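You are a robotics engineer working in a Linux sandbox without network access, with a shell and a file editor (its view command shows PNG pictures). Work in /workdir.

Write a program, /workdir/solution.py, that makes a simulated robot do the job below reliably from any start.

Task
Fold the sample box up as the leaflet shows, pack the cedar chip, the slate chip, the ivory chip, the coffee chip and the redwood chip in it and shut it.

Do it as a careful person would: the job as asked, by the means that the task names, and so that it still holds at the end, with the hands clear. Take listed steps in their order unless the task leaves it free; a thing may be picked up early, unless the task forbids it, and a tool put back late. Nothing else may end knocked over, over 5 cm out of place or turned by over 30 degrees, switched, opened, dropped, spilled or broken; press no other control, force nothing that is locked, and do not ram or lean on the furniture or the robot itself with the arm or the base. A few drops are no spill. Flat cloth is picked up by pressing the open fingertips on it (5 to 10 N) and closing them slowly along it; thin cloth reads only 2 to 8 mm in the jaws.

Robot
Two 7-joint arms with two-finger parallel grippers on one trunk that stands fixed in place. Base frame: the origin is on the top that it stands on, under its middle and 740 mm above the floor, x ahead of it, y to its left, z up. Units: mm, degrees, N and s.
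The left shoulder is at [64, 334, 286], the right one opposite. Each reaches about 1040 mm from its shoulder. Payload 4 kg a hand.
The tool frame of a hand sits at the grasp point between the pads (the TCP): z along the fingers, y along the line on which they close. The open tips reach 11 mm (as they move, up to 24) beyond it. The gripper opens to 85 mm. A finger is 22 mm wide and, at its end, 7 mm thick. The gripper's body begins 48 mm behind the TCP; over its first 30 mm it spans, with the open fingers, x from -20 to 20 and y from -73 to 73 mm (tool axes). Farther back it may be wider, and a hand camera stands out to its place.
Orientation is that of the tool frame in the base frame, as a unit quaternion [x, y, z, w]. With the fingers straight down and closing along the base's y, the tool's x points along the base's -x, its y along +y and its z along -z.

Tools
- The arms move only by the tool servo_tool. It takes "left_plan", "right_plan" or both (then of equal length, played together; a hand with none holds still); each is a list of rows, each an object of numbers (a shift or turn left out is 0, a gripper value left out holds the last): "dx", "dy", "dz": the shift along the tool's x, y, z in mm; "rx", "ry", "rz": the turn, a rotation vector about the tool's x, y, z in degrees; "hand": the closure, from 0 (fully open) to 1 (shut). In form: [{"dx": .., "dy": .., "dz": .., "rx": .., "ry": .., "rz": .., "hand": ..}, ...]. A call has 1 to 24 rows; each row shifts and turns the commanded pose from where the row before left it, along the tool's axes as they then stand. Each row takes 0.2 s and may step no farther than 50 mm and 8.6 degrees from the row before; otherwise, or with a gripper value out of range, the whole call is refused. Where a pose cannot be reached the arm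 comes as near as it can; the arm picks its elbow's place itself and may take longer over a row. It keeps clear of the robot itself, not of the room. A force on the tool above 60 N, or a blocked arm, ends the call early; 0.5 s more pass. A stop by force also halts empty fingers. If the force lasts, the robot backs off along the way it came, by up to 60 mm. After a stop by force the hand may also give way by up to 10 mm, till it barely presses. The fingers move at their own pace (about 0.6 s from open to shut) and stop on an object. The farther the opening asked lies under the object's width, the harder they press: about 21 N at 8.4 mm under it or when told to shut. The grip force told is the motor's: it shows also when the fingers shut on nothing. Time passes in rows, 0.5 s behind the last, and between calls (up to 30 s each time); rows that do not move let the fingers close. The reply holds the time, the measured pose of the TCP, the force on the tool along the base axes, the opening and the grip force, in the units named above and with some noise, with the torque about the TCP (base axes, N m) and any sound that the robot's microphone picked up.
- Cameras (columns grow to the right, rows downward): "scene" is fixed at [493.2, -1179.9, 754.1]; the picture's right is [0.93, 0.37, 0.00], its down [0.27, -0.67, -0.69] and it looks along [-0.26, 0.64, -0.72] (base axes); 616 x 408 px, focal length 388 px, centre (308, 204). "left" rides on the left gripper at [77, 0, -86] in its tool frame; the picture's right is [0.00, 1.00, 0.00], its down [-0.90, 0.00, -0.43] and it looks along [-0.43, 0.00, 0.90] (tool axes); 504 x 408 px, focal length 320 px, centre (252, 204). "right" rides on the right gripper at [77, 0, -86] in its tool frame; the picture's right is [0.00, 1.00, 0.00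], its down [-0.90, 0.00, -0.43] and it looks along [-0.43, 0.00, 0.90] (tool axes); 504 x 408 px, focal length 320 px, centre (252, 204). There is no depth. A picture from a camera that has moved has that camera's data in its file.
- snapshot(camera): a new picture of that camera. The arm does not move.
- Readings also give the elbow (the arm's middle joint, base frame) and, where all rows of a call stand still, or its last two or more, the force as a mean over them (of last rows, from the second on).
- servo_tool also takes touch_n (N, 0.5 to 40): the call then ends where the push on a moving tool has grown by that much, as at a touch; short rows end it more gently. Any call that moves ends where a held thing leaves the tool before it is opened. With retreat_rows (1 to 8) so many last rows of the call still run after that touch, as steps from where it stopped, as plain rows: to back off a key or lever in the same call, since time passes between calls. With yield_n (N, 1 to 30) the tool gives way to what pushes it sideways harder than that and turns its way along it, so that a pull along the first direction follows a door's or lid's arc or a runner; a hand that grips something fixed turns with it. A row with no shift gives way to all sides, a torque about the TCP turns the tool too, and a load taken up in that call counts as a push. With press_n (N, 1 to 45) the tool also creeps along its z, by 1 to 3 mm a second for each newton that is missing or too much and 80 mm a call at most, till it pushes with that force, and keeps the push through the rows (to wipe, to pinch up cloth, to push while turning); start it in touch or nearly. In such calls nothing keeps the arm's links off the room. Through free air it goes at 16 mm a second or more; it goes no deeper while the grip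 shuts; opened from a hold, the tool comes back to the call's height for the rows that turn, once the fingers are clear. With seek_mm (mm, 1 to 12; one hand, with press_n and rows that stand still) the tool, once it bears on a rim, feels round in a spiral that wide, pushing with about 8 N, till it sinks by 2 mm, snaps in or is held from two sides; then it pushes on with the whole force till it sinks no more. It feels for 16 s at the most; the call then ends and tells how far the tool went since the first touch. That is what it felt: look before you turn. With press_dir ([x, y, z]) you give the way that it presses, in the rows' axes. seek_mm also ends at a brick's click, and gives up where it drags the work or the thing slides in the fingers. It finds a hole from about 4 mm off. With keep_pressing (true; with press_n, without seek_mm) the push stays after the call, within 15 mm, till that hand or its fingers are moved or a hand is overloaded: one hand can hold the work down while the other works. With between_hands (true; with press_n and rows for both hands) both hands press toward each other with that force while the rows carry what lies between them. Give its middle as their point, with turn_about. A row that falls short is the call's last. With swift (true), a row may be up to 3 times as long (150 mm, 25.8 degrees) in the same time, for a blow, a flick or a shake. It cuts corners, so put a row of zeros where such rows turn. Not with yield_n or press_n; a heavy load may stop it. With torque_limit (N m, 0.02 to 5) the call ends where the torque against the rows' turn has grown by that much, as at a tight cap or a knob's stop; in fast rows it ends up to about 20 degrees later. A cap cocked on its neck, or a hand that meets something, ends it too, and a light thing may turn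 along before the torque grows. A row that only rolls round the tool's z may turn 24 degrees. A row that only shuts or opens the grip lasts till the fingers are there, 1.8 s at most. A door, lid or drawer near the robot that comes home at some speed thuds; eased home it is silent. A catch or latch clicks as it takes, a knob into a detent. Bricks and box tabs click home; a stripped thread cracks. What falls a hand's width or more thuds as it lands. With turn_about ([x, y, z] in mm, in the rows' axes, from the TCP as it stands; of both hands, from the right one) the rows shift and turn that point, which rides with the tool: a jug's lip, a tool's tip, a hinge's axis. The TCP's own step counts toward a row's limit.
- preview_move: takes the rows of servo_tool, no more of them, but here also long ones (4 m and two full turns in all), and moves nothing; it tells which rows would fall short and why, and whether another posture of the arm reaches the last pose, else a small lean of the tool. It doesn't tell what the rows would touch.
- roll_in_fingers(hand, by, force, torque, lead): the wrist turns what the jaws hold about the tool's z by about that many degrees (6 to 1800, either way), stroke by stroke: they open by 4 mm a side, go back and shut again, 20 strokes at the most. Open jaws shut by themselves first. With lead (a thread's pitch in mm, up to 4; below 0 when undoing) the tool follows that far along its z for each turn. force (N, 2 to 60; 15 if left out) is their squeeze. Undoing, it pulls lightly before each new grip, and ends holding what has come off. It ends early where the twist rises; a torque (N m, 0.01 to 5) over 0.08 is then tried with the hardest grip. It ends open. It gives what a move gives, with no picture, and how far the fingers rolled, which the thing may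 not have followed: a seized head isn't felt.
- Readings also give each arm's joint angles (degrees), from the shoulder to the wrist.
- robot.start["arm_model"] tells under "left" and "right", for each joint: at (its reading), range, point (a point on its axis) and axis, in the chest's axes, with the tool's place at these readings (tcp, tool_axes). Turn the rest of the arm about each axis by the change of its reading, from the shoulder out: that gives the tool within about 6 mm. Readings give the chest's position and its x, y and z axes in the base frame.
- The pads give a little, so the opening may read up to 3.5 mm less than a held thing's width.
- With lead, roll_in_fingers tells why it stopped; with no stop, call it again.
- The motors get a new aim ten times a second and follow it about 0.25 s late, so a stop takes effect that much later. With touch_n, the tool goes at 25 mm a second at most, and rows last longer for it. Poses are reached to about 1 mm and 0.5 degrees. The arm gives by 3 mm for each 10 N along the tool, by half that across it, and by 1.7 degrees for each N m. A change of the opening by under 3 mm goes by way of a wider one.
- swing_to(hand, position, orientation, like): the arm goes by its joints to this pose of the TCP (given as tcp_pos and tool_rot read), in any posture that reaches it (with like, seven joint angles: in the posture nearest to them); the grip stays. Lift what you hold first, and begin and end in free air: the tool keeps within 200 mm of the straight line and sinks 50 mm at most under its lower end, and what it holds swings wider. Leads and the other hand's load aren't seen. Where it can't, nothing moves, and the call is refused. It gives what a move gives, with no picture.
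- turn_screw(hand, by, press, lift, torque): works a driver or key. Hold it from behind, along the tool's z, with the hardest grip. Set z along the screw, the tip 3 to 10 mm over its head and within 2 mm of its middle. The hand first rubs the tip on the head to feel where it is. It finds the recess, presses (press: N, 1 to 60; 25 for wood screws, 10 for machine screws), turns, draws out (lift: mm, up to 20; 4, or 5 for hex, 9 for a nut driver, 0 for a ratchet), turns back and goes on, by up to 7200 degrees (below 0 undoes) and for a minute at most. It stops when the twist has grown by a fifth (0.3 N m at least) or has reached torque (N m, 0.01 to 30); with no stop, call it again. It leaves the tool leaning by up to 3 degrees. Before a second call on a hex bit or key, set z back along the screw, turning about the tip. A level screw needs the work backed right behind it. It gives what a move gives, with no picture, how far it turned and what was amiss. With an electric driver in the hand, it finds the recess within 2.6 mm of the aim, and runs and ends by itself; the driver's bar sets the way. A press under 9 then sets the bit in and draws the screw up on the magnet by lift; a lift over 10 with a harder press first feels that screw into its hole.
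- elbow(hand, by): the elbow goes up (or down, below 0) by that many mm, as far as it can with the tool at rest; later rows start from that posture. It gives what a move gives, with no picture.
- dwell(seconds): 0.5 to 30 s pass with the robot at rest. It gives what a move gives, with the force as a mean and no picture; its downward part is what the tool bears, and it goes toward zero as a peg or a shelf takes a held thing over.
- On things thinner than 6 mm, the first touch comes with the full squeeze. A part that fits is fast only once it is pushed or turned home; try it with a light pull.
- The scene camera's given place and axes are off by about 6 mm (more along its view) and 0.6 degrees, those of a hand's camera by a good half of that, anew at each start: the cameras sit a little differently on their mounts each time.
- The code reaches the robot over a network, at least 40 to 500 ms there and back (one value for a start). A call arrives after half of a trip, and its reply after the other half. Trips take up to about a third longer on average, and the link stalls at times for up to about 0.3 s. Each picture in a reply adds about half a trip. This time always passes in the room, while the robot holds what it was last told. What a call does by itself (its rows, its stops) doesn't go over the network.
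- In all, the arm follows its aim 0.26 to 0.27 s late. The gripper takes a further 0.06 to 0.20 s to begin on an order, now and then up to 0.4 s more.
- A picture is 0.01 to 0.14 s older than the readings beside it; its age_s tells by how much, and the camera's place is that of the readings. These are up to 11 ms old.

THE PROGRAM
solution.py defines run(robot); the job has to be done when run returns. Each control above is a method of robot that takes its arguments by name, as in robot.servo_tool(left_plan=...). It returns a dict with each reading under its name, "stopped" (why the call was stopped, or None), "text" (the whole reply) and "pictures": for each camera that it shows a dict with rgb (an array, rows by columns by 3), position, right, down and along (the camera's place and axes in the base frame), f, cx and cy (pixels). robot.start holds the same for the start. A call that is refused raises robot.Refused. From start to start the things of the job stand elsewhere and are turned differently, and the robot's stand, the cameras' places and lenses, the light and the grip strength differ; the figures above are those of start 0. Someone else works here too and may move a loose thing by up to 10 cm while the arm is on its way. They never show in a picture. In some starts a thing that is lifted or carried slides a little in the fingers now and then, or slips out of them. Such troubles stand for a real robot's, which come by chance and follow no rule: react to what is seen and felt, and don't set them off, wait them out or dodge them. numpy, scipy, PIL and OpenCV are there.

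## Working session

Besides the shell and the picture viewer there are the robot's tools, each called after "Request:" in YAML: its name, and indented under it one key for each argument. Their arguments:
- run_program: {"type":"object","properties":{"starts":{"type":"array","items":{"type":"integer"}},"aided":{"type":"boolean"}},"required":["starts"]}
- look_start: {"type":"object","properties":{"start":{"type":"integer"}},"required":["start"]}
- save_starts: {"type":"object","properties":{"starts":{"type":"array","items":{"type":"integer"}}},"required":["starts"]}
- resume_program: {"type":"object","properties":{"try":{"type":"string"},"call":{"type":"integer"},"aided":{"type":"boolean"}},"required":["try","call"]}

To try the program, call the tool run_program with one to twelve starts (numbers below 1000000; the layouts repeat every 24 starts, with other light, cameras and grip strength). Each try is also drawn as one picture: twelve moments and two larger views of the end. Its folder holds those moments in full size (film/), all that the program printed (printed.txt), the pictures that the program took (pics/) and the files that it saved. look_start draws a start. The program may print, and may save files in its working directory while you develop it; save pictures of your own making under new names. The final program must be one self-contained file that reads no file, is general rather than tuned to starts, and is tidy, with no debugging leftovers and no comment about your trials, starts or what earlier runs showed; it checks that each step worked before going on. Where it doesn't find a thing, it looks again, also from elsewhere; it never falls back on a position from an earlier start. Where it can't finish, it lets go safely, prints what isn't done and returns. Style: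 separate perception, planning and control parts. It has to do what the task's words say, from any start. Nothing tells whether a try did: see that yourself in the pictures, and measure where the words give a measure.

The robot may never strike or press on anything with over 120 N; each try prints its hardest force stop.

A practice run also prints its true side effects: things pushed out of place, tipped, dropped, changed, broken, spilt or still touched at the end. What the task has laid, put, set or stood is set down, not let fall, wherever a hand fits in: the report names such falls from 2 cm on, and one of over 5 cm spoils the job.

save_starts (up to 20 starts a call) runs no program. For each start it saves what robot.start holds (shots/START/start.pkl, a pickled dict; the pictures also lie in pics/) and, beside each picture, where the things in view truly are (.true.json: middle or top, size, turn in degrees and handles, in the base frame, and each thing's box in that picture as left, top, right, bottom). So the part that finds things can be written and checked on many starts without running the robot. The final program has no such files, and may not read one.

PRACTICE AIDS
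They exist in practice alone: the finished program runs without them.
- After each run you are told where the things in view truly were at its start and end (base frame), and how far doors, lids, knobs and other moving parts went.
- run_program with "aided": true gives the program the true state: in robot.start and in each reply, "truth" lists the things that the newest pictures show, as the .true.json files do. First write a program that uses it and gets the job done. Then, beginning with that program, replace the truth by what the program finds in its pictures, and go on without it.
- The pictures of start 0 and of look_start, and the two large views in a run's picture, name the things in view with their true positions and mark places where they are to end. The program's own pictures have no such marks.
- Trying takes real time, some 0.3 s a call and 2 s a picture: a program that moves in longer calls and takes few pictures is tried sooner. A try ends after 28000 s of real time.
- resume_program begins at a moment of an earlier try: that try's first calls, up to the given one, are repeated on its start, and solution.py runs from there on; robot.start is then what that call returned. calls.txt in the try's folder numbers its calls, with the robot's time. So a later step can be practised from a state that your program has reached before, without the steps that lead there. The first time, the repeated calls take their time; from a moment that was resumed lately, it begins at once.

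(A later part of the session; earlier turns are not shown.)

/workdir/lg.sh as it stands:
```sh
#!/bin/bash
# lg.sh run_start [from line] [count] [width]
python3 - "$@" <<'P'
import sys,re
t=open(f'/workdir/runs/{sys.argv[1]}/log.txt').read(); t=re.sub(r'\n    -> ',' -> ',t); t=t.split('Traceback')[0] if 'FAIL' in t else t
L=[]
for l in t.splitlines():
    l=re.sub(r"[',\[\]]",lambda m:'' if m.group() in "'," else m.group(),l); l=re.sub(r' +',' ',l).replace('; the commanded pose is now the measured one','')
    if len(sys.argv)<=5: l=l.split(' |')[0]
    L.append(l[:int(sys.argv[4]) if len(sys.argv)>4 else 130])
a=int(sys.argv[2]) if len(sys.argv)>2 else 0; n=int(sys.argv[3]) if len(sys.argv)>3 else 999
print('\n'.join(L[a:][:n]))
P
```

```bash
cd /workdir; for k in 6 4; do echo == $k; ./lg.sh 091_start$k 0 999 170 x | sed -E 's/ (rs|ls|rfe|lfe|rbe|lbe)-?[0-9]+//g' | cut -c1-170; done
```

```text
== 6
calibrated True [np.float64(0.99) np.float64(1.0) np.float64(0.99) np.float64(1.0) np.float64(0.99) np.float64(0.99) np.float64(1.0) np.float64(1.0) 0.0 0.0 0.0 0.0 np.fl
survey 13 [-0.6 -0.2] 0.3 0.0 [449.7 418.8 223.6 822.8] [1 1 1 1 7]
[47] slide (r [330 15]) [ 243.4 -549.2 179.3]
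 [63] box shifted [-15.5 26.5] -0 -> F 1 11 | 
[69] raise_side left side (r [40 10 1]) (l [20 40 80 42 1])
 [85] box shifted [-16.1 -3.7] 1 -> F 25 20 |
[94] slide (r [0 -12 1]) [ 338.4 -487.6 279.8] -> F 1 4 |
[114] raise_side right side (r [20 -5 -1]) (l [-20 20 340 33 1]) -> F 27 19 |
[144] turn_ear right front ear (r [0 10 135]) (l [-70 40 0 24 1]) -> F 19 2 |
[156] slide (r [0 -12 -1]) [ 340.7 -413.4 279.4] -> F 1 1 |
[173] turn_ear left front ear (l [0 10 225]) (r [70 0 200 12 1]) -> F 1 19 |
[189] slide (r [0 -12 -1]) [ 339.3 -572.3 299.4] -> F 1 2 |
[213] tilt front wall (r [1 -10 1]) -> F 1 4 | fw19
[233] square right side (r [0 0 -1]) -> F 1 1 | fw20
[243] square left side (r [0 -24 1]) -> F 1 1 | fw20
[245] slide (r [0 -24 1]) [ 298.2 -374. 179.2] -> F 1 1 | fw20
[261] roll inner wall (l [0 0 1 -12]) (r [0 68 300 24 1])
 [278] box shifted [ 0.3 28.2] 1
 [278] SEE err [-1.7 27.5] 0.2 {fw: (90 51) wt: (80 53) iw: (100 63)}
 CHEATED -> F 11 26 | fw51 wt53 iw63
 [282] box shifted [-1.6 27.3] -0
 [282] SEE err [-1.6 27.3] -0.1 {fw: (90 51) wt: (80 53) iw: (100 63)}
 CHEATED
[282] clinch wall top (l [0 0 1])
 [283] STOP stopped in row 8 (left hand): the force on the tool passed its limit at 60 N (the readings are from after the [[68.1 64.8 -2.3 46.4 2.5 70.1 109.9] [-36.3 31.
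Trying the wall top again: the move of the left hand ended early: stopped in row 8 (left hand): the force on the tool passed its limit at 60 N (the readings are from afte
 [292] box shifted [2.5 8. ] 1
 [292] SEE err [-0.5 43. ] 0.6 {fw: (73 17) iw: (70 63)}
 CHEATED
[292] slide (r [0 -12 -1]) [ 302. -409. -140.] -> F 1 4 | fw17 wt53 iw63
[319] clinch wall top (l [-30 10 1])
Trying the wall top again: the front wall is not double
 [326] box shifted [-13.1 14.5] 0
[329] clinch wall top (l [0 10 1])
Trying the wall top again: the front wall is not double
[342] clinch wall top (l [0 10 -1])
Trying the wall top again: the front wall is not double
 [353] box shifted [-15.6 12.9] -1
[356] clinch wall top (l [-30 10 1])
Trying the wall top again: the front wall is not double
 [362] box shifted [-1.8 24.6] -3
[369] clinch wall top (l [0 10 -1])
[371] FAIL 

During handling of the above exception another exception occurred:

== 4
Looking from elsewhere: the left hand cannot get out of the way
calibrated True [np.float64(1.0) np.float64(0.92) np.float64(0.89) np.float64(0.97) np.float64(0.92) np.float64(0.93) np.float64(0.98) 0.0 np.float64(1.0) 0.0 0.0 0.0 np.
survey 13 [0. 0.8] 0.1 0.0 [ 624.2 1027.4 52.1 374.9] [1 0 1 1 1]
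[62] raise_side right side (l [0 10 -1]) (r [-40 0 300 50 1])
 [77] box shifted [12.2 -0.2] 1 -> F 19 26 |
[86] slide (l [0 0 -1]) [149. 639.5 -4.2] -> F 6 1 |
[110] raise_side left side (l [-20 10 -1]) (r [40 -20 100 50 1])
 [127] box shifted [18.3 3.6] 1 -> F 19 26 |
[138] slide (l [0 -24 1]) [120.8 524.2 96.2] -> F 2 1 |
[158] turn_ear right front ear (l [0 10 45]) (r [-70 -40 20 24 1]) -> F 1 20 |
[171] slide (l [0 24 -1]) [120.6 526.2 76. ] -> F 1 1 |
[185] turn_ear left front ear (r [180 20 315]) (l [0 0 180 24 1]) -> F 18 2 |
[200] slide (l [0 24 -1]) [ 78.1 804.8 76.1] -> F 3 1 |
[214] tilt front wall (l [-1 -10 1]) -> F 12 2 | fw35
[237] square right side (l [0 0 -1]) -> F 1 1 | fw34
[245] square left side (l [0 -12 1]) -> F 1 1 | fw34
[247] slide (l [0 12 -1]) [115.8 602.6 116.5] -> F 1 2 | fw34
[268] roll inner wall (l [-25 -20 -1 0]) (r [-25 35 0 50 1]) -> F 14 25 | fw90 wt75 iw104
[284] slide (l [0 0 -1]) [ 78.2 728.8 155.8] -> F 1 1 | fw90 wt76 iw102
[304] clinch wall top (l [0 0 -1])
 [308] TEXT heard: click click -> F 14 1 | fw90 wt81 iw98
[311] slide (l [0 24 -1]) [196.7 531.8 35.6] -> F 7 1 | fw90 wt81 iw98
[335] turn_ear right back ear (l [0 10 135]) (r [0 0 60 33 1]) -> F 1 19 | fw90 wt81 iw98
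[352] turn_ear left back ear (l [0 20 180]) (r [-70 0 80 33 1]) -> F 1 19 | fw90 wt81 iw98
[373] tilt back wall (l [1 30 -1]) -> F 9 2 | fw90 wt81 iw98 bw27
[396] crimp left lid wing (l [-30 1]) -> F 1 1 | fw90 wt81 iw98 bw26 llw60
[403] slide (l [0 -12 -1]) [194.4 768.9 74. ] -> F 1 1 | fw90 wt81 iw98 bw25 llw60
[417] crimp lid flap (l [0 1]) -> F 2 1 | fw90 wt81 iw98 bw25 lf57 llw60
[427] slide (l [0 0 -1]) [153.7 972.6 174.2] -> F 1 1 | fw90 wt81 iw98 bw25 lf57 llw60
[441] crimp right lid wing (l [0 1]) -> F 1 1 | fw90 wt81 iw98 bw24 lid-2 lf57 rlw60 llw59
[451] slide (l [0 0 -1]) [ 29.3 697. 234.9] -> F 1 1 | fw90 wt81 iw98 bw24 lid-2 lf57 rlw60 llw59
[469] flatten lid flap (l [-50 -10 -1]) (r [50 225 240 42 1]) -> F 4 22 | fw90 wt81 iw98 bw23 lf92 rlw60 llw59
[480] pack_one
[480] slide (l [0 0 -1]) [ 67.2 657.8 235.1] -> F 1 2 | fw90 wt81 iw98 bw23 lf92 rlw60 llw59
 [512] packed [-2.7 35.2 12.5] 12 [5] -> F 1 2 | fw90 wt81 iw98 bw23 lf92 rlw60 llw59
[512] pack_one
 [535] packed [-53.2 -16.3 12.5] 12 [2] -> F 1 1 | fw90 wt81 iw98 bw23 lf92 rlw60 llw59
[535] pack_one
 [554] packed [ 53. -30. 12.5] 10 [2] -> F 4 2 | fw90 wt81 iw98 bw23 lf92 rlw60 llw59
[554] pack_one
Trying a chip again: the chip is not where it was
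 [567-571] seek [165.8 256.5 9.5] 1 missing 0 [1 1]
[571] pack_one
Trying a chip again: the chip is not where it was
 [584-588] seek [165. 256.5 9.5] 1 missing 0 [1 2]
[588] pack_one
 [610] packed [ 53.5 -33.3 31.5] 0 [1] -> F 2 2 | fw90 wt81 iw98 bw24 lf92 rlw60 llw59
[610] pack_one
Trying a chip again: the chip is not where it was
 [633] SEE err [ 4.9 -3.6] 0.1 {}
 [633-638] seek [ 43.8 221.2 9.5] 1 missing 0 [1]
[638] pack_one
Trying a chip again: the chip is not where it was
 [665] SEE err [ 5.3 -3.6] 0.0 {}
 [665-668] seek [ 43.8 221.2 9.5] 1 missing 0 [1]
[668] pack_one
Trying a chip again: the chip is not where it was
 [692] SEE err [ 5.4 -3.7] 0.2 {}
 [692-695] seek [ 43. 221.5 9.5] 1 missing 0 [1]
[695] pack_one
Trying a chip again: the chip is not where it was
 [720] SEE err [ 6. -4.2] 0.3 {}
 [720-723] seek [ 43.5 221.2 9.5] 1 missing 0 [1]
[723] pack_one
Trying a chip again: the chip is not where it was
 [746] SEE err [ 6. -4.2] 0.3 {}
 [746-749] seek [ 43. 221.5 9.5] 1 missing 0 [1]
[749] pack_one
Trying a chip again: the chip is not where it was
 [773] SEE err [ 5.9 -4.2] 0.3 {lf: (106 92)}
 [773-776] seek [ 43. 221.2 9.5] 1 missing 0 [1]
[776] pack_one
Trying a chip again: the chip is not where it was
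 [801] SEE err [ 5.9 -4.3] 0.3 {lf: (106 92)}
 [801-804] seek [ 43.5 221.2 9.5] 1 missing 0 [1]
[804] pack_one
Trying a chip again: the chip is not where it was
 [829] SEE err [ 5.9 -4.2] 0.2 {lf: (106 92)}
 [829-832] seek [ 43.5 221.2 9.5] 1 missing 0 [1]
[832] pack_one
Trying a chip again: the chip is not where it was
 [855] SEE err [ 5.9 -4.2] 0.2 {lf: (106 92)}
[855] FAIL 
```

```bash
cd /workdir; for k in 2 9; do echo == $k; ./lg.sh 091_start$k 0 999 250 x | sed -E 's/ (rs|ls|rfe|lfe|rbe|lbe)-?[0-9]+//g' | grep -E 'SEE|CHEAT|Trying|STOP|press_lid|tuck|flatten|Plann|Look|roll|clinch|heard|calib|survey' | cut -c1-170; done
```

```text
== 2
calibrated True [np.float64(0.99) np.float64(1.0) np.float64(1.0) np.float64(1.0) np.float64(1.0) np.float64(1.0) np.float64(1.0) np.float64(1.0) 0.0 0.0 0.0 0.0 np.float
survey 13 [-0.5 0.4] 0.2 0.0 [452.2 375. 226.4 928.8] [1 1 1 1 1]
 [91] SEE err [-1.4 0.4] 0.2 {rs: (0 20)}
 CHEATED -> F 25 21 |
[282] roll inner wall (r [0 -20 1 0]) (l [0 68 300 58 -1])
 [290] STOP stopped in row 3 (right hand): the held thing left the tool [[56.6 85.3 -7.7 32.2 -67.4 33.4 95.3] [-49.4 46.9 4.0 93.3 2.2 59.2 12.3]] -> F 24 18 | fw90 wt76
[319] clinch wall top (r [0 0 -1])
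 [323] TEXT heard: click click -> F 1 16 | fw90 wt81 iw98
[503] flatten lid flap (r [0 0 1]) (l [-50 165 0 42 1]) -> F 19 4 | fw90 wt81 iw98 bw23 lf96 rlw60 llw52
[664] tuck lid (r [1 0 1]) (l [-1 -20 -1]) -> F 5 5 | fw90 wt81 iw98 bw90 lid66 lf96 rlw88 llw88
[679] press_lid lid (r [0 10 90]) -> F 1 3 | fw90 wt81 iw98 bw90 lid90 lf96 rlw88 llw88
== 9
calibrated True [np.float64(0.98) np.float64(0.98) np.float64(1.0) np.float64(0.97) np.float64(0.99) np.float64(1.0) np.float64(0.98) 0.0 0.0 0.0 np.float64(0.97) np.floa
survey 12 [-0.2 -0.2] 0.2 0.0 [451.8 375.2 228.1 924.7] [2 1 3 2 1]
Planning anew: the chip is not where it was
Trying the front wall again: the left elbow would touch something
[333] roll inner wall (l [-25 0 -1 0]) (r [-25 68 240 24 1])
 [341] STOP stopped in row 3 (left hand): the held thing left the tool [[67.6 63.4 4.2 49.9 -4.3 66.3 -95.9] [-31.3 41.8 -0.7 114.7 -30.8 40.8 -30.7]] -> F 11 25 | fw90 w
[353] clinch wall top (l [0 0 -1])
 [357] TEXT heard: click click -> F 15 2 | fw89 wt83 iw96
[532] flatten lid flap (l [-50 0 1]) (r [-50 165 120 24 1])
 [543] SEE err [-0.1 0.3] -0.0 {lf: (101 95)} -> F 4 19 | fw89 wt83 iw96 bw24 lf95 rlw59 llw60
[707] tuck lid (r [1 10 1]) (l [-1 0 -1]) -> F 4 5 | fw89 wt83 iw96 bw90 lid65 lf95 rlw88 llw87
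[721] press_lid lid (l [0 10 225])
 [728] SEE err [ 0.2 -7.8] 0.3 {} -> F 39 1 | fw89 wt95 iw84 bw90 lid92 lf100 rlw88 llw88
```

```bash
cd /workdir; cat src/b_see.py
```

```text
# ======================================================================================
# Perception
# ======================================================================================

BRIGHT, WARM, GREEN = range(3)
CARD_TINT = np.array([-0.25, 1.0, 0.0])
CHANNEL_GAIN = np.array([1.0, 1.6, 1.6])


def sampled(image, uv):
    """The image, interpolated at pixel positions of any shape."""
    flat = (uv.reshape(-1, 2) - 0.5).astype(np.float32)
    padded = np.resize(flat, (-(-max(len(flat), 1) // 256), 256, 2))
    values = cv2.remap(image, padded, None, cv2.INTER_LINEAR, borderMode=cv2.BORDER_REPLICATE)
    return values.reshape(padded.shape[0] * 256, -1)[:len(flat)].reshape(uv.shape[:-1] + image.shape[2:])


class View:
    """One picture as brightness, warmth and greenness, with its camera and the robot as it then stood."""

    def __init__(self, camera, picture, robot_body, mounts):
        red, green, blue = np.log(cv2.GaussianBlur(picture["rgb"].astype(np.float32), (0, 0), 0.7) + 6).transpose(2, 0, 1)
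        self.colours = np.dstack([green, red - blue, 2 * green - red - blue])
        self.camera, self.mounts, self.body = camera, mounts, robot_body
        self.focal, self.centre = picture["f"], np.array([picture["cx"], picture["cy"]])
        self.given = np.array(picture["position"]), unit([picture[k] for k in ("right", "down", "along")]).T
        self.free = self._free_of_robot()

    def place(self, mount=None):
        """Position and axes of the camera, corrected by how it sits on its mount."""
        mount = self.mounts[self.camera] if mount is None else mount
        position, axes = self.given
        return position + axes @ mount[:3], axes @ Rotation.from_rotvec(mount[3:], degrees=True).as_matrix()

    def project(self, points, mount=None):
        position, axes = self.place(mount)
        seen = (points - position) @ axes
        depth = np.maximum(seen[..., 2], 1.0)
        return self.centre + self.focal * seen[..., :2] / depth[..., None], depth

    def rays(self, uv):
        """Directions through the pixels, scaled to a depth of one."""
        return level((uv - self.centre) / self.focal, 1.0) @ self.place()[1].T

    def _free_of_robot(self):
        """For every fourth pixel, the depth up to which the robot hides nothing."""
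        height, width = self.colours.shape[:2]
        rays = self.rays(np.dstack(np.meshgrid(np.arange(2, width, 4.0), np.arange(2, height, 4.0))))
        centres, radii = self.body[0] - self.place()[0], self.body[1]
        apart = np.linalg.norm(centres, axis=1) > radii + 5
        along = unit(rays) @ centres[apart].T
        hit = (along > 0) & (dot(centres, centres)[apart] - along ** 2 < (radii[apart] + 3) ** 2)
        return np.where(hit, along, 1e4).min(-1) / np.linalg.norm(rays, axis=-1)

    def shows(self, points, border=4, robot=True):
        """Which points lie in the picture and are not behind the robot."""
        uv, depth = self.project(points)
        height, width = self.colours.shape[:2]
        inside = (depth > 30) & (uv > border).all(-1) & (uv < [width - border, height - border]).all(-1)
        cell = np.clip(uv // 4, 0, np.array(self.free.shape[::-1]) - 1).astype(int)
        return inside & (depth < self.free[cell[..., 1], cell[..., 0]] + 15) if robot else inside

    def colour(self, points):
        return sampled(self.colours, self.project(points)[0])


def search(views, fields, inner, outer, spots, clear, yaws=range(0, 360, 6), count=1):
    """The places and yaws at which a shape stands out best, with the share of its outline that shows.

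    `inner` and `outer` are pairs of points astride the outline; a view's field falls by `clear` across it.
    """
    def best_of(spots, yaw):
        placed = level(spots)[:, None, None] + np.array([inner, outer]) @ turn(UP, yaw).T
        steps, seen = 0.0, 0.0
        for view, field in zip(views, fields):
            values, both = sampled(field, view.project(placed)[0]), view.shows(placed).all(1)
            steps, seen = steps + np.clip((values[:, 0] - values[:, 1]) / clear, -1, 1) * both, seen + both
        scores = (steps / np.maximum(seen, 1)).mean(1)
        return scores.max(), *spots[scores.argmax()], yaw

    spots = spots[np.any([view.shows(level(spots), 0, robot=False) for view in views], 0)]
    rough, found = [best_of(spots, yaw) for yaw in yaws], []
    while rough and len(found) < count:
        _, x, y, yaw = max(rough)
        near = lattice((x - 28, y - 28), (x + 28, y + 28), 4).reshape(-1, 2)
        found.append(max(best_of(near, yaw + change) for change in range(-7, 8)))
        rough = [guess for guess in rough if abs(wrap(guess[3] - yaw)) > 20]
    return sorted(found, reverse=True)


# ---- the blank -----------------------------------------------------------------------

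RIMS = {panel: rim(NET[panel][3], 8.0) for panel in NET}


def cardness(view):
    return cv2.GaussianBlur(view.colours[..., WARM] - 1.2 * np.maximum(view.colours[..., GREEN] - 0.15, 0), (0, 0), 1.5)


def find_blank(views):
    """The flat blank, as the outline that is warmer inside than outside, and the share of it that shows."""
    points, normals = (np.concatenate(part) for part in zip(*(rim(NET[panel][3], 36.0) for panel in NET)))
    free = ~on_blank(points + normals * 14)
    inner, outer = (level(points[free] + normals[free] * reach, CARD) for reach in (-16, 16))
    spots = lattice((-700, -1100), (1000, 1100), 28).reshape(-1, 2)
    guesses = search(views, [cardness(view) for view in views], inner, outer, spots, 0.15, count=4)
    fits = [fit_box(Box((x, y), yaw), views) for _, x, y, yaw in guesses]
    shares = [agreement(box, views, 5.0) * min(guess[0] / 0.6, 1) for box, guess in zip(fits, guesses)]
    return fits[np.argmax(shares)], max(shares)


def first_hits(box, position, rays):
    """Depth and panel number of the first panel that each ray meets; no panel gives -1."""
    depths = []
    for panel in NET:
        rot, shift = box.placement(panel)
        start, way = (position - shift) @ rot, rays @ rot
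        depth = (CARD / 2 - start[2]) / np.where(abs(way[:, 2]) < 1e-6, 1e-6, way[:, 2])
        depths.append(np.where((depth > 0) & covers(panel, start[:2] + depth[:, None] * way[:, :2], 0.5), depth, np.inf))
    depths = np.array(depths)
    return depths.min(0), np.where(np.isfinite(depths.min(0)), depths.argmin(0), -1)


class Edges:
    """The card's edges that a view should show, and the colour steps found across them."""

    def __init__(self, box, view, also_hidden=False):
        position = view.place()[0]
        flat, panels, normals, uvs, depths, faces = [], [], [], [], [], []
        for number, (panel, (points, outward)) in enumerate(RIMS.items()):
            (low, depth), (high, _) = (view.project(box.point(level(points, z), panel)) for z in (0, CARD))
            along = view.project(box.point(level(points + outward[:, ::-1] * [1, -1]), panel))[0] - low
            normal = unit(along[:, ::-1] * [1, -1])
            normal *= np.sign(dot(normal, view.project(box.point(level(points + outward), panel))[0] - low))[:, None]
            upper = dot(high - low, normal) > 0
            flat.append(level(points) + np.outer(upper, UP * CARD))
            uvs.append(np.where(upper[:, None], high, low))
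            panels.append(np.full(len(points), number)), normals.append(normal), depths.append(depth)
            faces.append(box.placement(panel)[0][:, 2])
        flat, panels, normals, uvs, depths = map(np.concatenate, (flat, panels, normals, uvs, depths))
        self.flat, self.panels, self.view = flat, panels, view
        keep = depths > 30 if also_hidden else view.shows(self.points(box), 7)
        keep &= unit(self.points(box) - position)[:, 2] < -0.25 + (box.angles["back wall"] > 10)
        outer, faces = np.ones(len(flat), bool), np.array(faces)
        for pixels in (2.0, 4.5):
            depth, behind = first_hits(box, position, view.rays(uvs + normals * pixels))
            alike = abs(dot(faces[behind], faces[panels])) > 0.9
            keep &= (behind < 0) | ((depth > depths - 8) & ~(alike & (depth < depths + 20)))
            outer &= behind < 0
        self.flat, self.panels, self.outer = flat[keep], panels[keep], outer[keep]
        self.uv, self.normals, self.pixel = uvs[keep], normals[keep], depths[keep] / view.focal

    def points(self, box):
        rots, shifts = (np.array(part) for part in zip(*map(box.placement, NET)))
        return np.einsum("nij,nj->ni", rots[self.panels], self.flat) + shifts[self.panels]

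    def steps(self, offsets):
        """How clearly (1 is a clear edge) the picture steps at these pixel offsets from each edge."""
        at = self.uv[:, None] + offsets[..., None] * self.normals[:, None]
        step = sampled(self.view.colours, at - self.normals[:, None]) - sampled(self.view.colours, at + self.normals[:, None])
        return np.where(self.outer[:, None], step @ CARD_TINT / 0.16, np.linalg.norm(step, axis=-1) / 0.25)

    def evidence(self, slack=2.0):
        """For each edge point, from -0.5 where the picture shows no edge to 0.5 where it does."""
        offsets = np.outer(0.6 + slack / self.pixel, np.linspace(-1, 1, 5))
        return np.clip(self.steps(offsets).max(1, initial=0), 0, 1) - 0.5

    def support(self, slack):
        """The evidence summed up, with points that fall together in the picture counted once."""
        crowd = (cdist(self.uv, self.uv) < np.maximum(5.5 / self.pixel, 3.5)[:, None]).sum(1)
        return (self.evidence(slack) * np.where(self.outer, 1.0, 1.4) / crowd).sum()

    def matches(self, reach):
        """Pixel offset of the likeliest step within `reach` mm of each edge, and its weight."""
        span = 1.5 + reach / self.pixel
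        grid = np.linspace(-1, 1, 21)
        steps = self.steps(np.outer(span, grid))
        peak = np.clip((np.tanh(steps / 1.5) * (1 - 0.35 * grid ** 2)).argmax(1), 1, 19)
        before, top, after = (steps[np.arange(len(peak)), peak + k] for k in (-1, 0, 1))
        fine = np.clip(0.5 * (after - before) / np.maximum(2 * top - before - after, 1e-3), -1, 1)
        weight = np.clip(top, 0, 1) ** 2 * (top > 0.3) * np.where(self.outer, 1.0, 0.15)
        return span * (grid[peak] + 0.1 * fine), weight


def fit_box(box, views, doubts=None, cameras=(), reaches=(12, 8, 5, 3, 2, 1.5), ignored=()):
    """The place and the angles near those of the box that fit the pictures best.

    `doubts` tells for some creases by how much their angles may be off; `ignored` panels do not count.
    The mounts of the named cameras are fitted along, in place.
    """
    mounts, creases = views[0].mounts, list(doubts or ())
    spread = np.r_[30, 30, 10, [doubts[name] for name in creases], [v for camera in cameras for v in MOUNT_PLAY[camera]]]
    prior = np.r_[box.origin[:2], box.yaw, [box.angles[name] for name in creases], np.zeros(6 * len(cameras))]
    state = np.concatenate([prior[:3 + len(creases)], *(mounts[camera] for camera in cameras)])

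    def box_of(state):
        return Box(state[:2], state[2], box.angles | dict(zip(creases, state[3:])), box.rests_on)

    for reach in reaches:
        now = box_of(state)
        nudged = [box_of(state + 0.01 * row) for row in np.eye(len(state))[:3 + len(creases)]]
        normal, pull = np.diag(spread ** -2.0), (prior - state) / spread ** 2
        for view in views:
            edges = Edges(now, view)
            offset, weight = edges.matches(reach)
            slopes = np.zeros((len(offset), len(state)))
            for k, moved in enumerate(nudged):
                slopes[:, k] = dot(view.project(edges.points(moved))[0] - edges.uv, edges.normals) / 0.01
            for k in range(6 * (view.camera in cameras)):
                uv = view.project(edges.points(now), mounts[view.camera] + 0.01 * np.eye(6)[k])[0]
                slopes[:, 3 + len(creases) + 6 * cameras.index(view.camera) + k] = dot(uv - edges.uv, edges.normals) / 0.01
            weight = weight * ~np.isin(list(NET), ignored)[edges.panels]
            weight = weight / (1 + (offset / (0.7 + 0.5 * reach / edges.pixel)) ** 2) / (1 + edges.pixel ** -2)
            normal, pull = normal + slopes.T @ (slopes * weight[:, None]), pull + slopes.T @ (offset * weight)
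        state = state + np.linalg.solve(normal, pull)
        for camera, mount in zip(cameras, state[3 + len(creases):].reshape(-1, 6)):
            mounts[camera] = mount
    return box_of(state)


MOUNT_PLAY = {"scene": [6, 6, 10, 0.6, 0.6, 0.6], "left": [3, 3, 5, 0.35, 0.35, 0.35], "right": [3, 3, 5, 0.35, 0.35, 0.35]}


def agreement(box, views, slack=2.0, least=25):
    """The share of the box's expected outline that the pictures show; 0 if fewer than `least` points are in view."""
    found = np.concatenate([edges.evidence(slack)[edges.outer] for edges in (Edges(box, view) for view in views)])
    return found.mean() + 0.5 if len(found) >= least else 0.0


def support(box, views, slack=2.0):
    return sum(Edges(box, view).support(slack) for view in views)


def crease_trials(panel):
    """The angles to try for a crease; where a long panel hangs on a wall, the wall's are tried along."""
    if panel == "inner wall":
        return [{"front wall": wall, "wall top": min(0.57 * bend, 81), panel: bend - min(0.57 * bend, 81)}
                for wall in np.arange(0, 91, 7.5) for bend in np.arange(0, 181, 10)]
    if panel == "lid":
        return [{"back wall": wall, panel: bend} for wall in range(0, 91, 15) for bend in np.arange(0, 91, 2.5)]
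    _, at, out, _ = NET[panel]
    reach = max(((NET[member][3] - at[:2]) @ out[:2]).max() for member in family(panel))
    return [{panel: angle} for angle in np.arange(-45 if "ear" in panel else 0, 112, np.degrees(4.5 / reach))]


def loose_creases(box):
    """The creases that have been folded and can still spring; the rolled front wall locks those round it."""
    locked = [*limb("front wall"), *SIDES, "left front ear", "right front ear"] if box.angles["inner wall"] > 85 else []
    return [panel for panel in NET if box.angles[panel] != 0 and panel not in locked]


def measure_box(box, views, creases):
    """The box fitted near where it was, with the named creases tried through their whole range."""
    doubts = {"back wall": 1.5} | dict.fromkeys(loose_creases(box), 2.5) | dict.fromkeys(creases, 10.0)
    unknown = [member for panel in creases for member in family(panel)]
    expected, box = box.angles, fit_box(box, views, doubts, ignored=unknown)
    for panel in creases:
        trials = [box] + [box.folded(angles) for angles in crease_trials(panel)]
        box = max(trials, key=lambda trial: support(trial, views, 2.5) - min(abs(trial.angles[panel] - expected[panel]) / 20, 1.5))
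    return fit_box(box, views, doubts, reaches=(6, 4, 3, 2, 1.5)) if creases else box


def search_box(box, views):
    """Fits of the box, folded as it is, at the places round its last one where its outline stands out."""
    spots, fits = lattice(box.origin[:2] - 160, box.origin[:2] + 160, 20).reshape(-1, 2), []
    for view in views:
        edges = Edges(box, view, also_hidden=True)
        outline = np.flatnonzero(edges.outer)[::3]
        across = edges.normals[outline] @ view.place()[1][:, :2].T
        inner, outer = (box.local(edges.points(box)[outline] + reach * across) for reach in (-12, 12))
        if len(outline) and view.shows(level(spots), 0, robot=False).any():
            guesses = search([view], [cardness(view)], inner, outer, spots, 0.15, box.yaw + np.arange(-60, 61, 6), 2)
            fits += [measure_box(box.moved(*guess[1:]), views, ()) for guess in guesses]
    return fits


def track_box(box, views, creases):
    """The box as the pictures show it, and the share of its outline that bears this out."""
    best = measure_box(box, views, creases)
    if agreement(best, views) < 0.86:
        far = max([best] + search_box(box, views), key=lambda fit: support(fit, views) + 3 * (fit is best))
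        if far is not best:
            best = measure_box(far.folded(box.angles), views, creases)
    flat = [panel for panel in NET if box.angles[panel] == 0 and (panel not in creases or abs(best.angles[panel]) < 5)]
    return best.folded(dict.fromkeys(flat, 0.0)), agreement(best, views)


# ---- the room ------------------------------------------------------------------------

LEAFLET_SIZE, LEAFLET_LEAN, LEAFLET_DEPTH = (420.0, 305.0), 30.0, 193.0
CLUTTER_HEIGHT = 160.0


def table_colour(views, box):
    """The colour of the table next to the flat blank, in views of one camera."""
    flat = lattice((-220, -250), (220, 400), 10).reshape(-1, 2)
    ring = box.point(level(flat[on_blank(flat, 60) & ~on_blank(flat, 25)]))
    colours = np.concatenate([view.colour(ring)[view.shows(ring)] for view in views])
    if not len(colours):
        raise Trouble("the table round the blank does not show")
    colours = colours[::len(colours) // 400 + 1]
    alike = np.linalg.norm((colours[:, None] - colours) * [0.25, 1, 1], axis=-1) < 0.05
    return np.median(colours[alike[alike.sum(1).argmax()]], 0)


def like_table(colours, table):
    off = colours - table
    return (off[..., BRIGHT] > -0.7) & (abs(off[..., WARM] - 0.02) < 0.1) & (abs(off[..., GREEN]) < 0.08)


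class Leaflet:
    """The leaning sheet; its frame has the origin amid its bottom edge and Y to its back."""

    def __init__(self, place, yaw):
        self.origin, self.axes = level(np.asarray(place, float)), turn(UP, yaw)

    @staticmethod
    def sheet(flat):
        return flat[:, :1] * [1, 0, 0] + flat[:, 1:] * [0, sind(LEAFLET_LEAN), cosd(LEAFLET_LEAN)]

    def corners(self):
        width, height = LEAFLET_SIZE
        wedge = [(0, 0), (height * sind(LEAFLET_LEAN), height * cosd(LEAFLET_LEAN)), (LEAFLET_DEPTH, 0)]
        return np.array([(x, y, z) for x in (-width / 2, width / 2) for y, z in wedge]) @ self.axes.T + self.origin

    def hides(self, view, points):
        if view.project(self.corners())[1].min() < 30:
            return np.zeros(points.shape[:-1], bool)
        hull = ConvexHull(view.project(self.corners())[0]).equations
        return (view.project(points)[0] @ hull[:, :2].T + hull[:, 2] < 9).all(-1)


def find_leaflet(views, tables, near):
    """The leaflet, as the sheet that is whiter than the table, and how much of its outline shows."""
    width, height = LEAFLET_SIZE
    points, normals = rim([(-width / 2, 0), (width / 2, 0), (width / 2, height), (-width / 2, height)], 36.0)
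    fields = []
    for view, table in zip(views, tables):
        off = cv2.GaussianBlur(view.colours, (0, 0), 1.0) - table
        pale = -(off[..., WARM] + off[..., GREEN])
        white = np.clip((pale - 0.03) / 0.06, 0, 1) * np.clip((0.34 - pale) / 0.08, 0, 1) * (off[..., BRIGHT] > -0.5)
        fields.append(cv2.GaussianBlur(cv2.morphologyEx(white, cv2.MORPH_CLOSE, np.ones((7, 7))), (0, 0), 1.5))
    inner, outer = (Leaflet.sheet(points + normals * reach) for reach in (-18, 18))
    spots = lattice(near[:2] - 700, near[:2] + 700, 28).reshape(-1, 2)
    score, x, y, yaw = search(views, fields, inner, outer, spots, 0.7)[0]
    return Leaflet((x, y), yaw), score


class Table:
    """The table's top: for four directions at right angles, how far out it reaches."""

    def __init__(self, yaw, reaches):
        self.yaw, self.reaches = yaw, np.array(reaches, float)
        self.normals = np.array([heading(yaw + 90 * k)[:2] for k in range(4)])

    def depth(self, points):
        """How far inside the table's outline the points lie."""
        return (self.reaches - points[..., :2] @ self.normals.T).min(-1)


def find_table(views, tables, box, leaflet, feet):
    """The nearest straight lines at which the table's colour ends, round the things that stand on it."""
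    cell, half = 6.0, 150
    standing = np.array([*feet, *box.point([[0, 0, 0], [0, 130, 0]])]) - box.origin
    ground = level(lattice(box.origin[:2] - half * cell, box.origin[:2] + half * cell, cell))
    hidden = on_blank(box.local(ground)[..., :2], 25)
    plans = []
    for view, table in zip(views, tables):
        colours = cv2.GaussianBlur(view.colour(ground), (0, 0), 0.8)
        seen = view.shows(ground) & ~hidden & ~leaflet.hides(view, ground)
        plans.append(np.dstack([colours, np.where(seen, 1 + like_table(colours, table), 0)]).astype(np.float32))

    def lines(yaw):
        """For each distance from the blank in that direction, the length of edge less that of plain table."""
        steps, inside = 0.0, 0.0
        for plan in plans:
            turned = cv2.warpAffine(plan, cv2.getRotationMatrix2D((half, half), -yaw, 1), plan.shape[:2],
                                    flags=cv2.INTER_NEAREST)
            inner, outer = turned[half - 2:-4], turned[half + 2:]
            counts = (inner[..., 3] == 2) & (outer[..., 3] > 0)
            step = np.linalg.norm(inner[..., :3] - outer[..., :3], axis=-1)
            steps, inside = steps + np.clip(step / 0.12, 0, 1) * counts, inside + counts
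        return cell * ((steps - 0.55 * inside) / np.maximum(inside, 1)).sum(1), (inside > 0).sum(1)

    def edge(yaw):
        score, plain = lines(yaw)
        least = max((standing @ heading(yaw)).max() + 45, ((leaflet.corners() - box.origin) @ heading(yaw)).max() - 20)
        score[:int(least / cell)] = 0
        if score.max() < 45:
            return 0.0, max(cell * max(np.flatnonzero(plain > 10), default=0), least)
        first = np.flatnonzero(score >= max(0.4 * score.max(), 45))[0]
        band = np.maximum(score[first:first + 5] - 0.4 * score[first:first + 5].max(), 0)
        return score[first:first + 5].max(), cell * (first + band @ np.arange(len(band)) / band.sum())

    yaw = max(np.arange(0, 90, 1.0), key=lambda yaw: sum(edge(yaw + 90 * k)[0] for k in range(4)))
    return Table(yaw, [edge(yaw + 90 * k)[1] + box.origin @ heading(yaw + 90 * k) for k in range(4)])


def find_clutter(views, tables, table, known):
    """Points over the table that no view shows empty, other than those over the `known` blocks."""
    ground = level(lattice((-700, -1300), (1100, 1300), 10))
    bare = table.depth(ground) < 15
    for middle, axes, half in known:
        bare |= (abs((ground - middle) @ axes)[..., :2] < half[:2] + 15).all(-1)

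    def seen_through(points):
        return np.any([view.shows(points) & like_table(view.colour(points), colour) for view, colour in zip(views, tables)], 0)

    layers = [ground[ndimage.binary_opening(~bare & ~seen_through(ground), np.ones((5, 5)))]]
    for _ in range(int(CLUTTER_HEIGHT // 20)):
        above = layers[-1] + UP * 20
        layers.append(above[~seen_through(above)] if len(above) else above)
    return np.concatenate(layers)


# ---- the chips -----------------------------------------------------------------------

def chip_edges(view, centres, yaw, reach):
    """For chips at these centres, the colour step across each side's top and bottom edge (chip, side, top or bottom)."""
    axes = turn(UP, yaw)
    normals = np.array([axes[:, 0], axes[:, 1], -axes[:, 0], -axes[:, 1]])
    halves = np.tile(CHIP[:2], 2) / 2
    spread = np.linspace(-0.8, 0.8, 5)[:, None] * np.roll(halves[:, None] * normals, 1, 0)[:, None]
    edges = (halves[:, None] * normals)[:, None, None] + spread[:, None] + np.outer(FLIPS, UP * CHIP[2] / 2)[:, None]
    inner, outer = (view.colour(centres[:, None, None, None] + edges + sign * reach * normals[:, None, None]) for sign in (-1, 1))
    steps = np.linalg.norm(inner - outer, axis=-1)
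    steps[:, :, 1] *= ((view.place()[0] - centres) @ normals.T > halves)[..., None]
    return steps


def chip_shown(view, centres):
    return view.shows(centres[:, None] + 45 * np.array([heading(azimuth) for azimuth in range(0, 360, 45)])).all(1)


def fit_chip(views, chip, reach=12.0, twist=12.0):
    """The chip near this guess that fits the pictures best, and how clear its faintest side is (1 is clear)."""
    views = [view for view in views if chip_shown(view, chip.centre[None])[0]]
    if not views:
        return chip, 0.0
    for span, step, turns in ((reach, 3.0, np.arange(-twist, twist + 1, 6)), (3.0, 0.75, np.arange(-4.5, 5, 1.5))):
        centres = chip.centre + level(lattice((-span, -span), (span, span), step).reshape(-1, 2))
        scores = np.array([sum(np.tanh(chip_edges(view, centres, chip.yaw + change, step + 0.5) / 0.3).mean((1, 3)) @ [1, 0.7]
                               for view in views) for change in turns])
        change, centre = np.unravel_index(scores.argmax(), scores.shape)
        chip = Chip(centres[centre], chip.yaw + turns[change])
    sides = [np.clip(chip_edges(view, chip.centre[None], chip.yaw, 2.5)[0].max(1) / 0.16, 0, 1).mean(1) for view in views]
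    return chip, np.mean(sides, 0).min()


def lies_free(views, backgrounds, chip):
    """The share of background beside the chip, on the side with least of it."""
    points, normals = rim(CHIP[:2] / 2 * [(-1, -1), (1, -1), (1, 1), (-1, 1)], 8.0)
    beside = chip.centre + np.array([level(points + 11 * normals, z * CHIP[2] / 2) for z in FLIPS]) @ chip.axes.T
    free = [backgrounds[view](beside).any(0) for view in views if chip_shown(view, chip.centre[None])[0]]
    return min(np.mean(free, 0)[normals @ side > 0.5].mean() for side in ((1, 0), (0, 1), (-1, 0), (0, -1))) if free else 0.0


def find_chips(backgrounds, centres):
    """(Clearness, chip) for the chips near these centres, clearest first.

    For each view, `backgrounds` tells which of the points round a chip look as they should.
    """
    guesses = []
    for view, background in backgrounds.items():
        seen = centres[chip_shown(view, centres)]
        ring = seen[:, None] + 56 * np.array([heading(azimuth) for azimuth in range(0, 360, 20)]) - UP * CHIP[2] / 2
        disc = view.colour(seen[:, None] + level(lattice((-30, -30), (30, 30), 15).reshape(-1, 2), CHIP[2] / 2))
        seen = seen[(background(ring).mean(1) > 0.55) & (np.linalg.norm(disc.std(1), axis=-1) > 0.05)]
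        for yaw in range(0, 180, 12) if len(seen) else ():
            sides = np.clip(chip_edges(view, seen, yaw, 5.0).max(2) / 0.2, 0, 1).mean(2)
            guesses += [(score, *centre, yaw) for score, centre in zip(sides.min(1) + sides.mean(1), seen) if score > 1.2]
    guesses, found = np.array(sorted(guesses, reverse=True)).reshape(-1, 5), []
    while len(guesses) and len(found) < 12:
        near = [view for view in backgrounds if view.project(guesses[0, 1:4])[1] < 750]
        chip, clearness = fit_chip(near, Chip(guesses[0, 1:4], guesses[0, 4]), 18.0, 18.0)
        if all(np.linalg.norm(chip.centre - known.centre) > 40 for _, known in found):
            found.append((clearness * (0.6 + 0.4 * lies_free(near, backgrounds, chip)), chip))
        guesses = guesses[np.linalg.norm(guesses[:, 1:4] - guesses[0, 1:4], axis=1) > 42]
    return sorted(found, key=lambda entry: -entry[0])


def chips_on_table(views, tables, table, leaflet):
    centres = level(lattice((-700, -1300), (1100, 1300), 7).reshape(-1, 2), CHIP[2] / 2)
    backgrounds = {view: lambda points, view=view, colour=colour: like_table(view.colour(points), colour) & ~leaflet.hides(view, points)
                   for view, colour in zip(views, tables)}
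    return find_chips(backgrounds, centres[table.depth(centres) > 0])


def chips_on_card(views, box):
    """(Clearness, chip) for the chips that lie on the base or on panels that are still flat."""
    flat = lattice((-160, -190), (160, 340), 7).reshape(-1, 2)
    lying = [panel for panel in NET if box.placement(panel)[0][2, 2] > 0.99]
    centres = box.point(level(flat[np.any([covers(panel, flat) for panel in lying], 0)], CARD + CHIP[2] / 2))
    return find_chips(dict.fromkeys(views, lambda points: np.ones(points.shape[:-1], bool)), centres)
```

```bash
cd /workdir; cat dev/show.py dev/see.py dev/evalsee.py dev/t1.py; ls runs/091_start6 | head -80 | tr '\n' ' '; sed -n 262,286p runs/091_start6/calls.txt | cut -c1-200
```

```text
exec(open('/workdir/dev/see.py').read())
ims=[]
for a in sys.argv[1:]:
    r,ns=a.split(':')
    for n in ns.split(','):
        mode=n[-1] if n[-1].isalpha() else ''; n=n.rstrip('tns')
        views,b,cr,t,fresh=load(f'runs/{r.replace("_","_start") if "start" not in r else r}/loc{int(n):04d}.pkl')
        for v in views:
            if (v.camera=='scene')!=(mode=='s') and any((w.camera=='scene')==(mode=='s') for w in views): continue
            im=draw(v,{'t':t,'n':None}.get(mode,b),1); cv2.putText(im,f'{r}:{n} {v.camera}',(5,20),0,.6,(0,255,255),2); ims.append(im[:,:504] if v.camera!='scene' else im[:,56:560])
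sheet(ims,3 if len(ims)>4 or len(ims)==3 else 2)
import os; os.environ['OPENBLAS_NUM_THREADS']='1'
exec(open('/workdir/dev/lib.py').read())
cv2.setNumThreads(1)
AB=lambda n:''.join(w[0] for w in n.split()) if n!='lid' else 'lid'
def load(f):
    L=pickle.load(open(f,'rb')); T=L['T']; t=T['sample box']
    A={p:T['sample box '+p]['now'] for p in NET if 'sample box '+p in T and 'now' in T['sample box '+p]}
    fresh={p for p in A if 'sample box '+p in L['fresh']}
    return load_views(L['views'],L['mounts']),Box(*L['box']),list(L['creases']),Box(t['centre'],t['yaw'],A),fresh
def name(f): return f.split('/')[-2].replace('_start','_')+':'+str(int(f[-8:-4]))
exec(open('/workdir/dev/see.py').read())
SHIFT=float(os.environ.get('SHIFT',0))
def one(f):
    views,b,cr,t,fresh=load(f)
    if b.rests_on!='base': return None
    if SHIFT:
        r=np.random.default_rng(int(f[-8:-4])); d=heading(r.uniform(0,360))*r.uniform(15,SHIFT); b=b.moved(*(b.origin+d)[:2],b.yaw+r.normal()*8)
    t0=time.process_time(); g,sh=track_box(b,views,cr); dt=time.process_time()-t0
    e=np.linalg.norm(g.origin-t.origin); y=wrap(g.yaw-t.yaw)
    ea={AB(c):(round(b.angles[c]),round(g.angles[c]),round(t.angles[c])) for c in NET if abs(g.angles[c]-t.angles[c])>(5 if c in cr else 12) and c in fresh and (c in cr or b.angles[c])}
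    if e>3 or abs(y)>1.3 or ea or sh<0.72: print(name(f),''.join(v.camera[0] for v in views),'e%.1f y%.1f sh%.2f'%(e,y,sh),'moved %.0f'%np.linalg.norm(b.origin-t.origin),*[AB(c) for c in cr],ea,flush=True)
    return e,abs(y),sh,dt
from multiprocessing import Pool
fs=sorted(f for a in sys.argv[1:] for f in glob.glob(f'runs/{a}/loc*.pkl' if ':' not in a else 'runs/%s/loc%04d.pkl'%(a.split(':')[0],int(a.split(':')[1]))))[::int(os.environ.get('EVERY',1))]
rows=[r for r in Pool(2).map(one,fs,1) if r]
print(len(rows),np.percentile(rows,[5,50,95],axis=0).round(2).tolist(),'cpu',round(sum(r[3] for r in rows)))
def run(robot):
    if robot.start['right_tcp_pos'][1]<-450: J=resume(robot,'086_start19',255); a,b=('right',[0,-20,1,0]),('left',[0,68,0,42,1])
    else: J=resume(robot,'086_start14',270); a,b=('left',[25,0,-1,0]),('right',[25,68,200,24,1])
    st=rolling(J.box.moved(0,0,0)); verbose(J,a[0],chunk=24)
    guarded(J,lambda:J.roll('x',share(J,st,0,*a),share(J,st,1,*b)))
calls.txt film film.png loc0057.pkl loc0063.pkl loc0069.pkl loc0073.pkl loc0085.pkl loc0094.pkl loc0100.pkl loc0105.pkl loc0114.pkl loc0118.pkl loc0129.pkl loc0138.pkl loc0144.pkl loc0148.pkl loc0156.pkl loc0159.pkl loc0164.pkl loc0173.pkl loc0177.pkl loc0189.pkl loc0198.pkl loc0203.pkl loc0213.pkl loc0230.pkl loc0233.pkl loc0243.pkl loc0248.pkl loc0253.pkl loc0261.pkl loc0265.pkl loc0278.pkl loc0282.pkl loc0292.pkl loc0304.pkl loc0309.pkl loc0319.pkl loc0326.pkl loc0329.pkl loc0335.pkl loc0342.pkl loc0353.pkl loc0356.pkl loc0362.pkl loc0369.pkl log.txt pics printed.txt room.pkl solution.py state114.pkl state144.pkl state156.pkl state173.pkl state189.pkl state213.pkl state233.pkl state243.pkl state245.pkl state261.pkl state282.pkl state292.pkl state319.pkl state329.pkl state342.pkl state356.pkl state369.pkl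 state47.pkl state69.pkl state94.pkl survey.pkl 262 624.1 s servo_tool
263 626.5 s servo_tool
264 626.7 s snapshot
265 627.1 s snapshot
266 633.0 s servo_tool
267 638.6 s servo_tool
268 640.0 s servo_tool
269 641.4 s servo_tool
270 642.8 s servo_tool
271 644.2 s servo_tool
272 645.2 s servo_tool
273 649.7 s servo_tool
274 654.0 s servo_tool
275 656.8 s servo_tool
276 658.9 s servo_tool
277 659.1 s snapshot
278 659.5 s snapshot
279 662.0 s swing_to
280 663.5 s servo_tool
281 663.7 s snapshot
282 664.1 s snapshot
283 667.9 s servo_tool
284 671.7 s servo_tool
285 674.5 s servo_tool
286 680.1 s servo_tool
```

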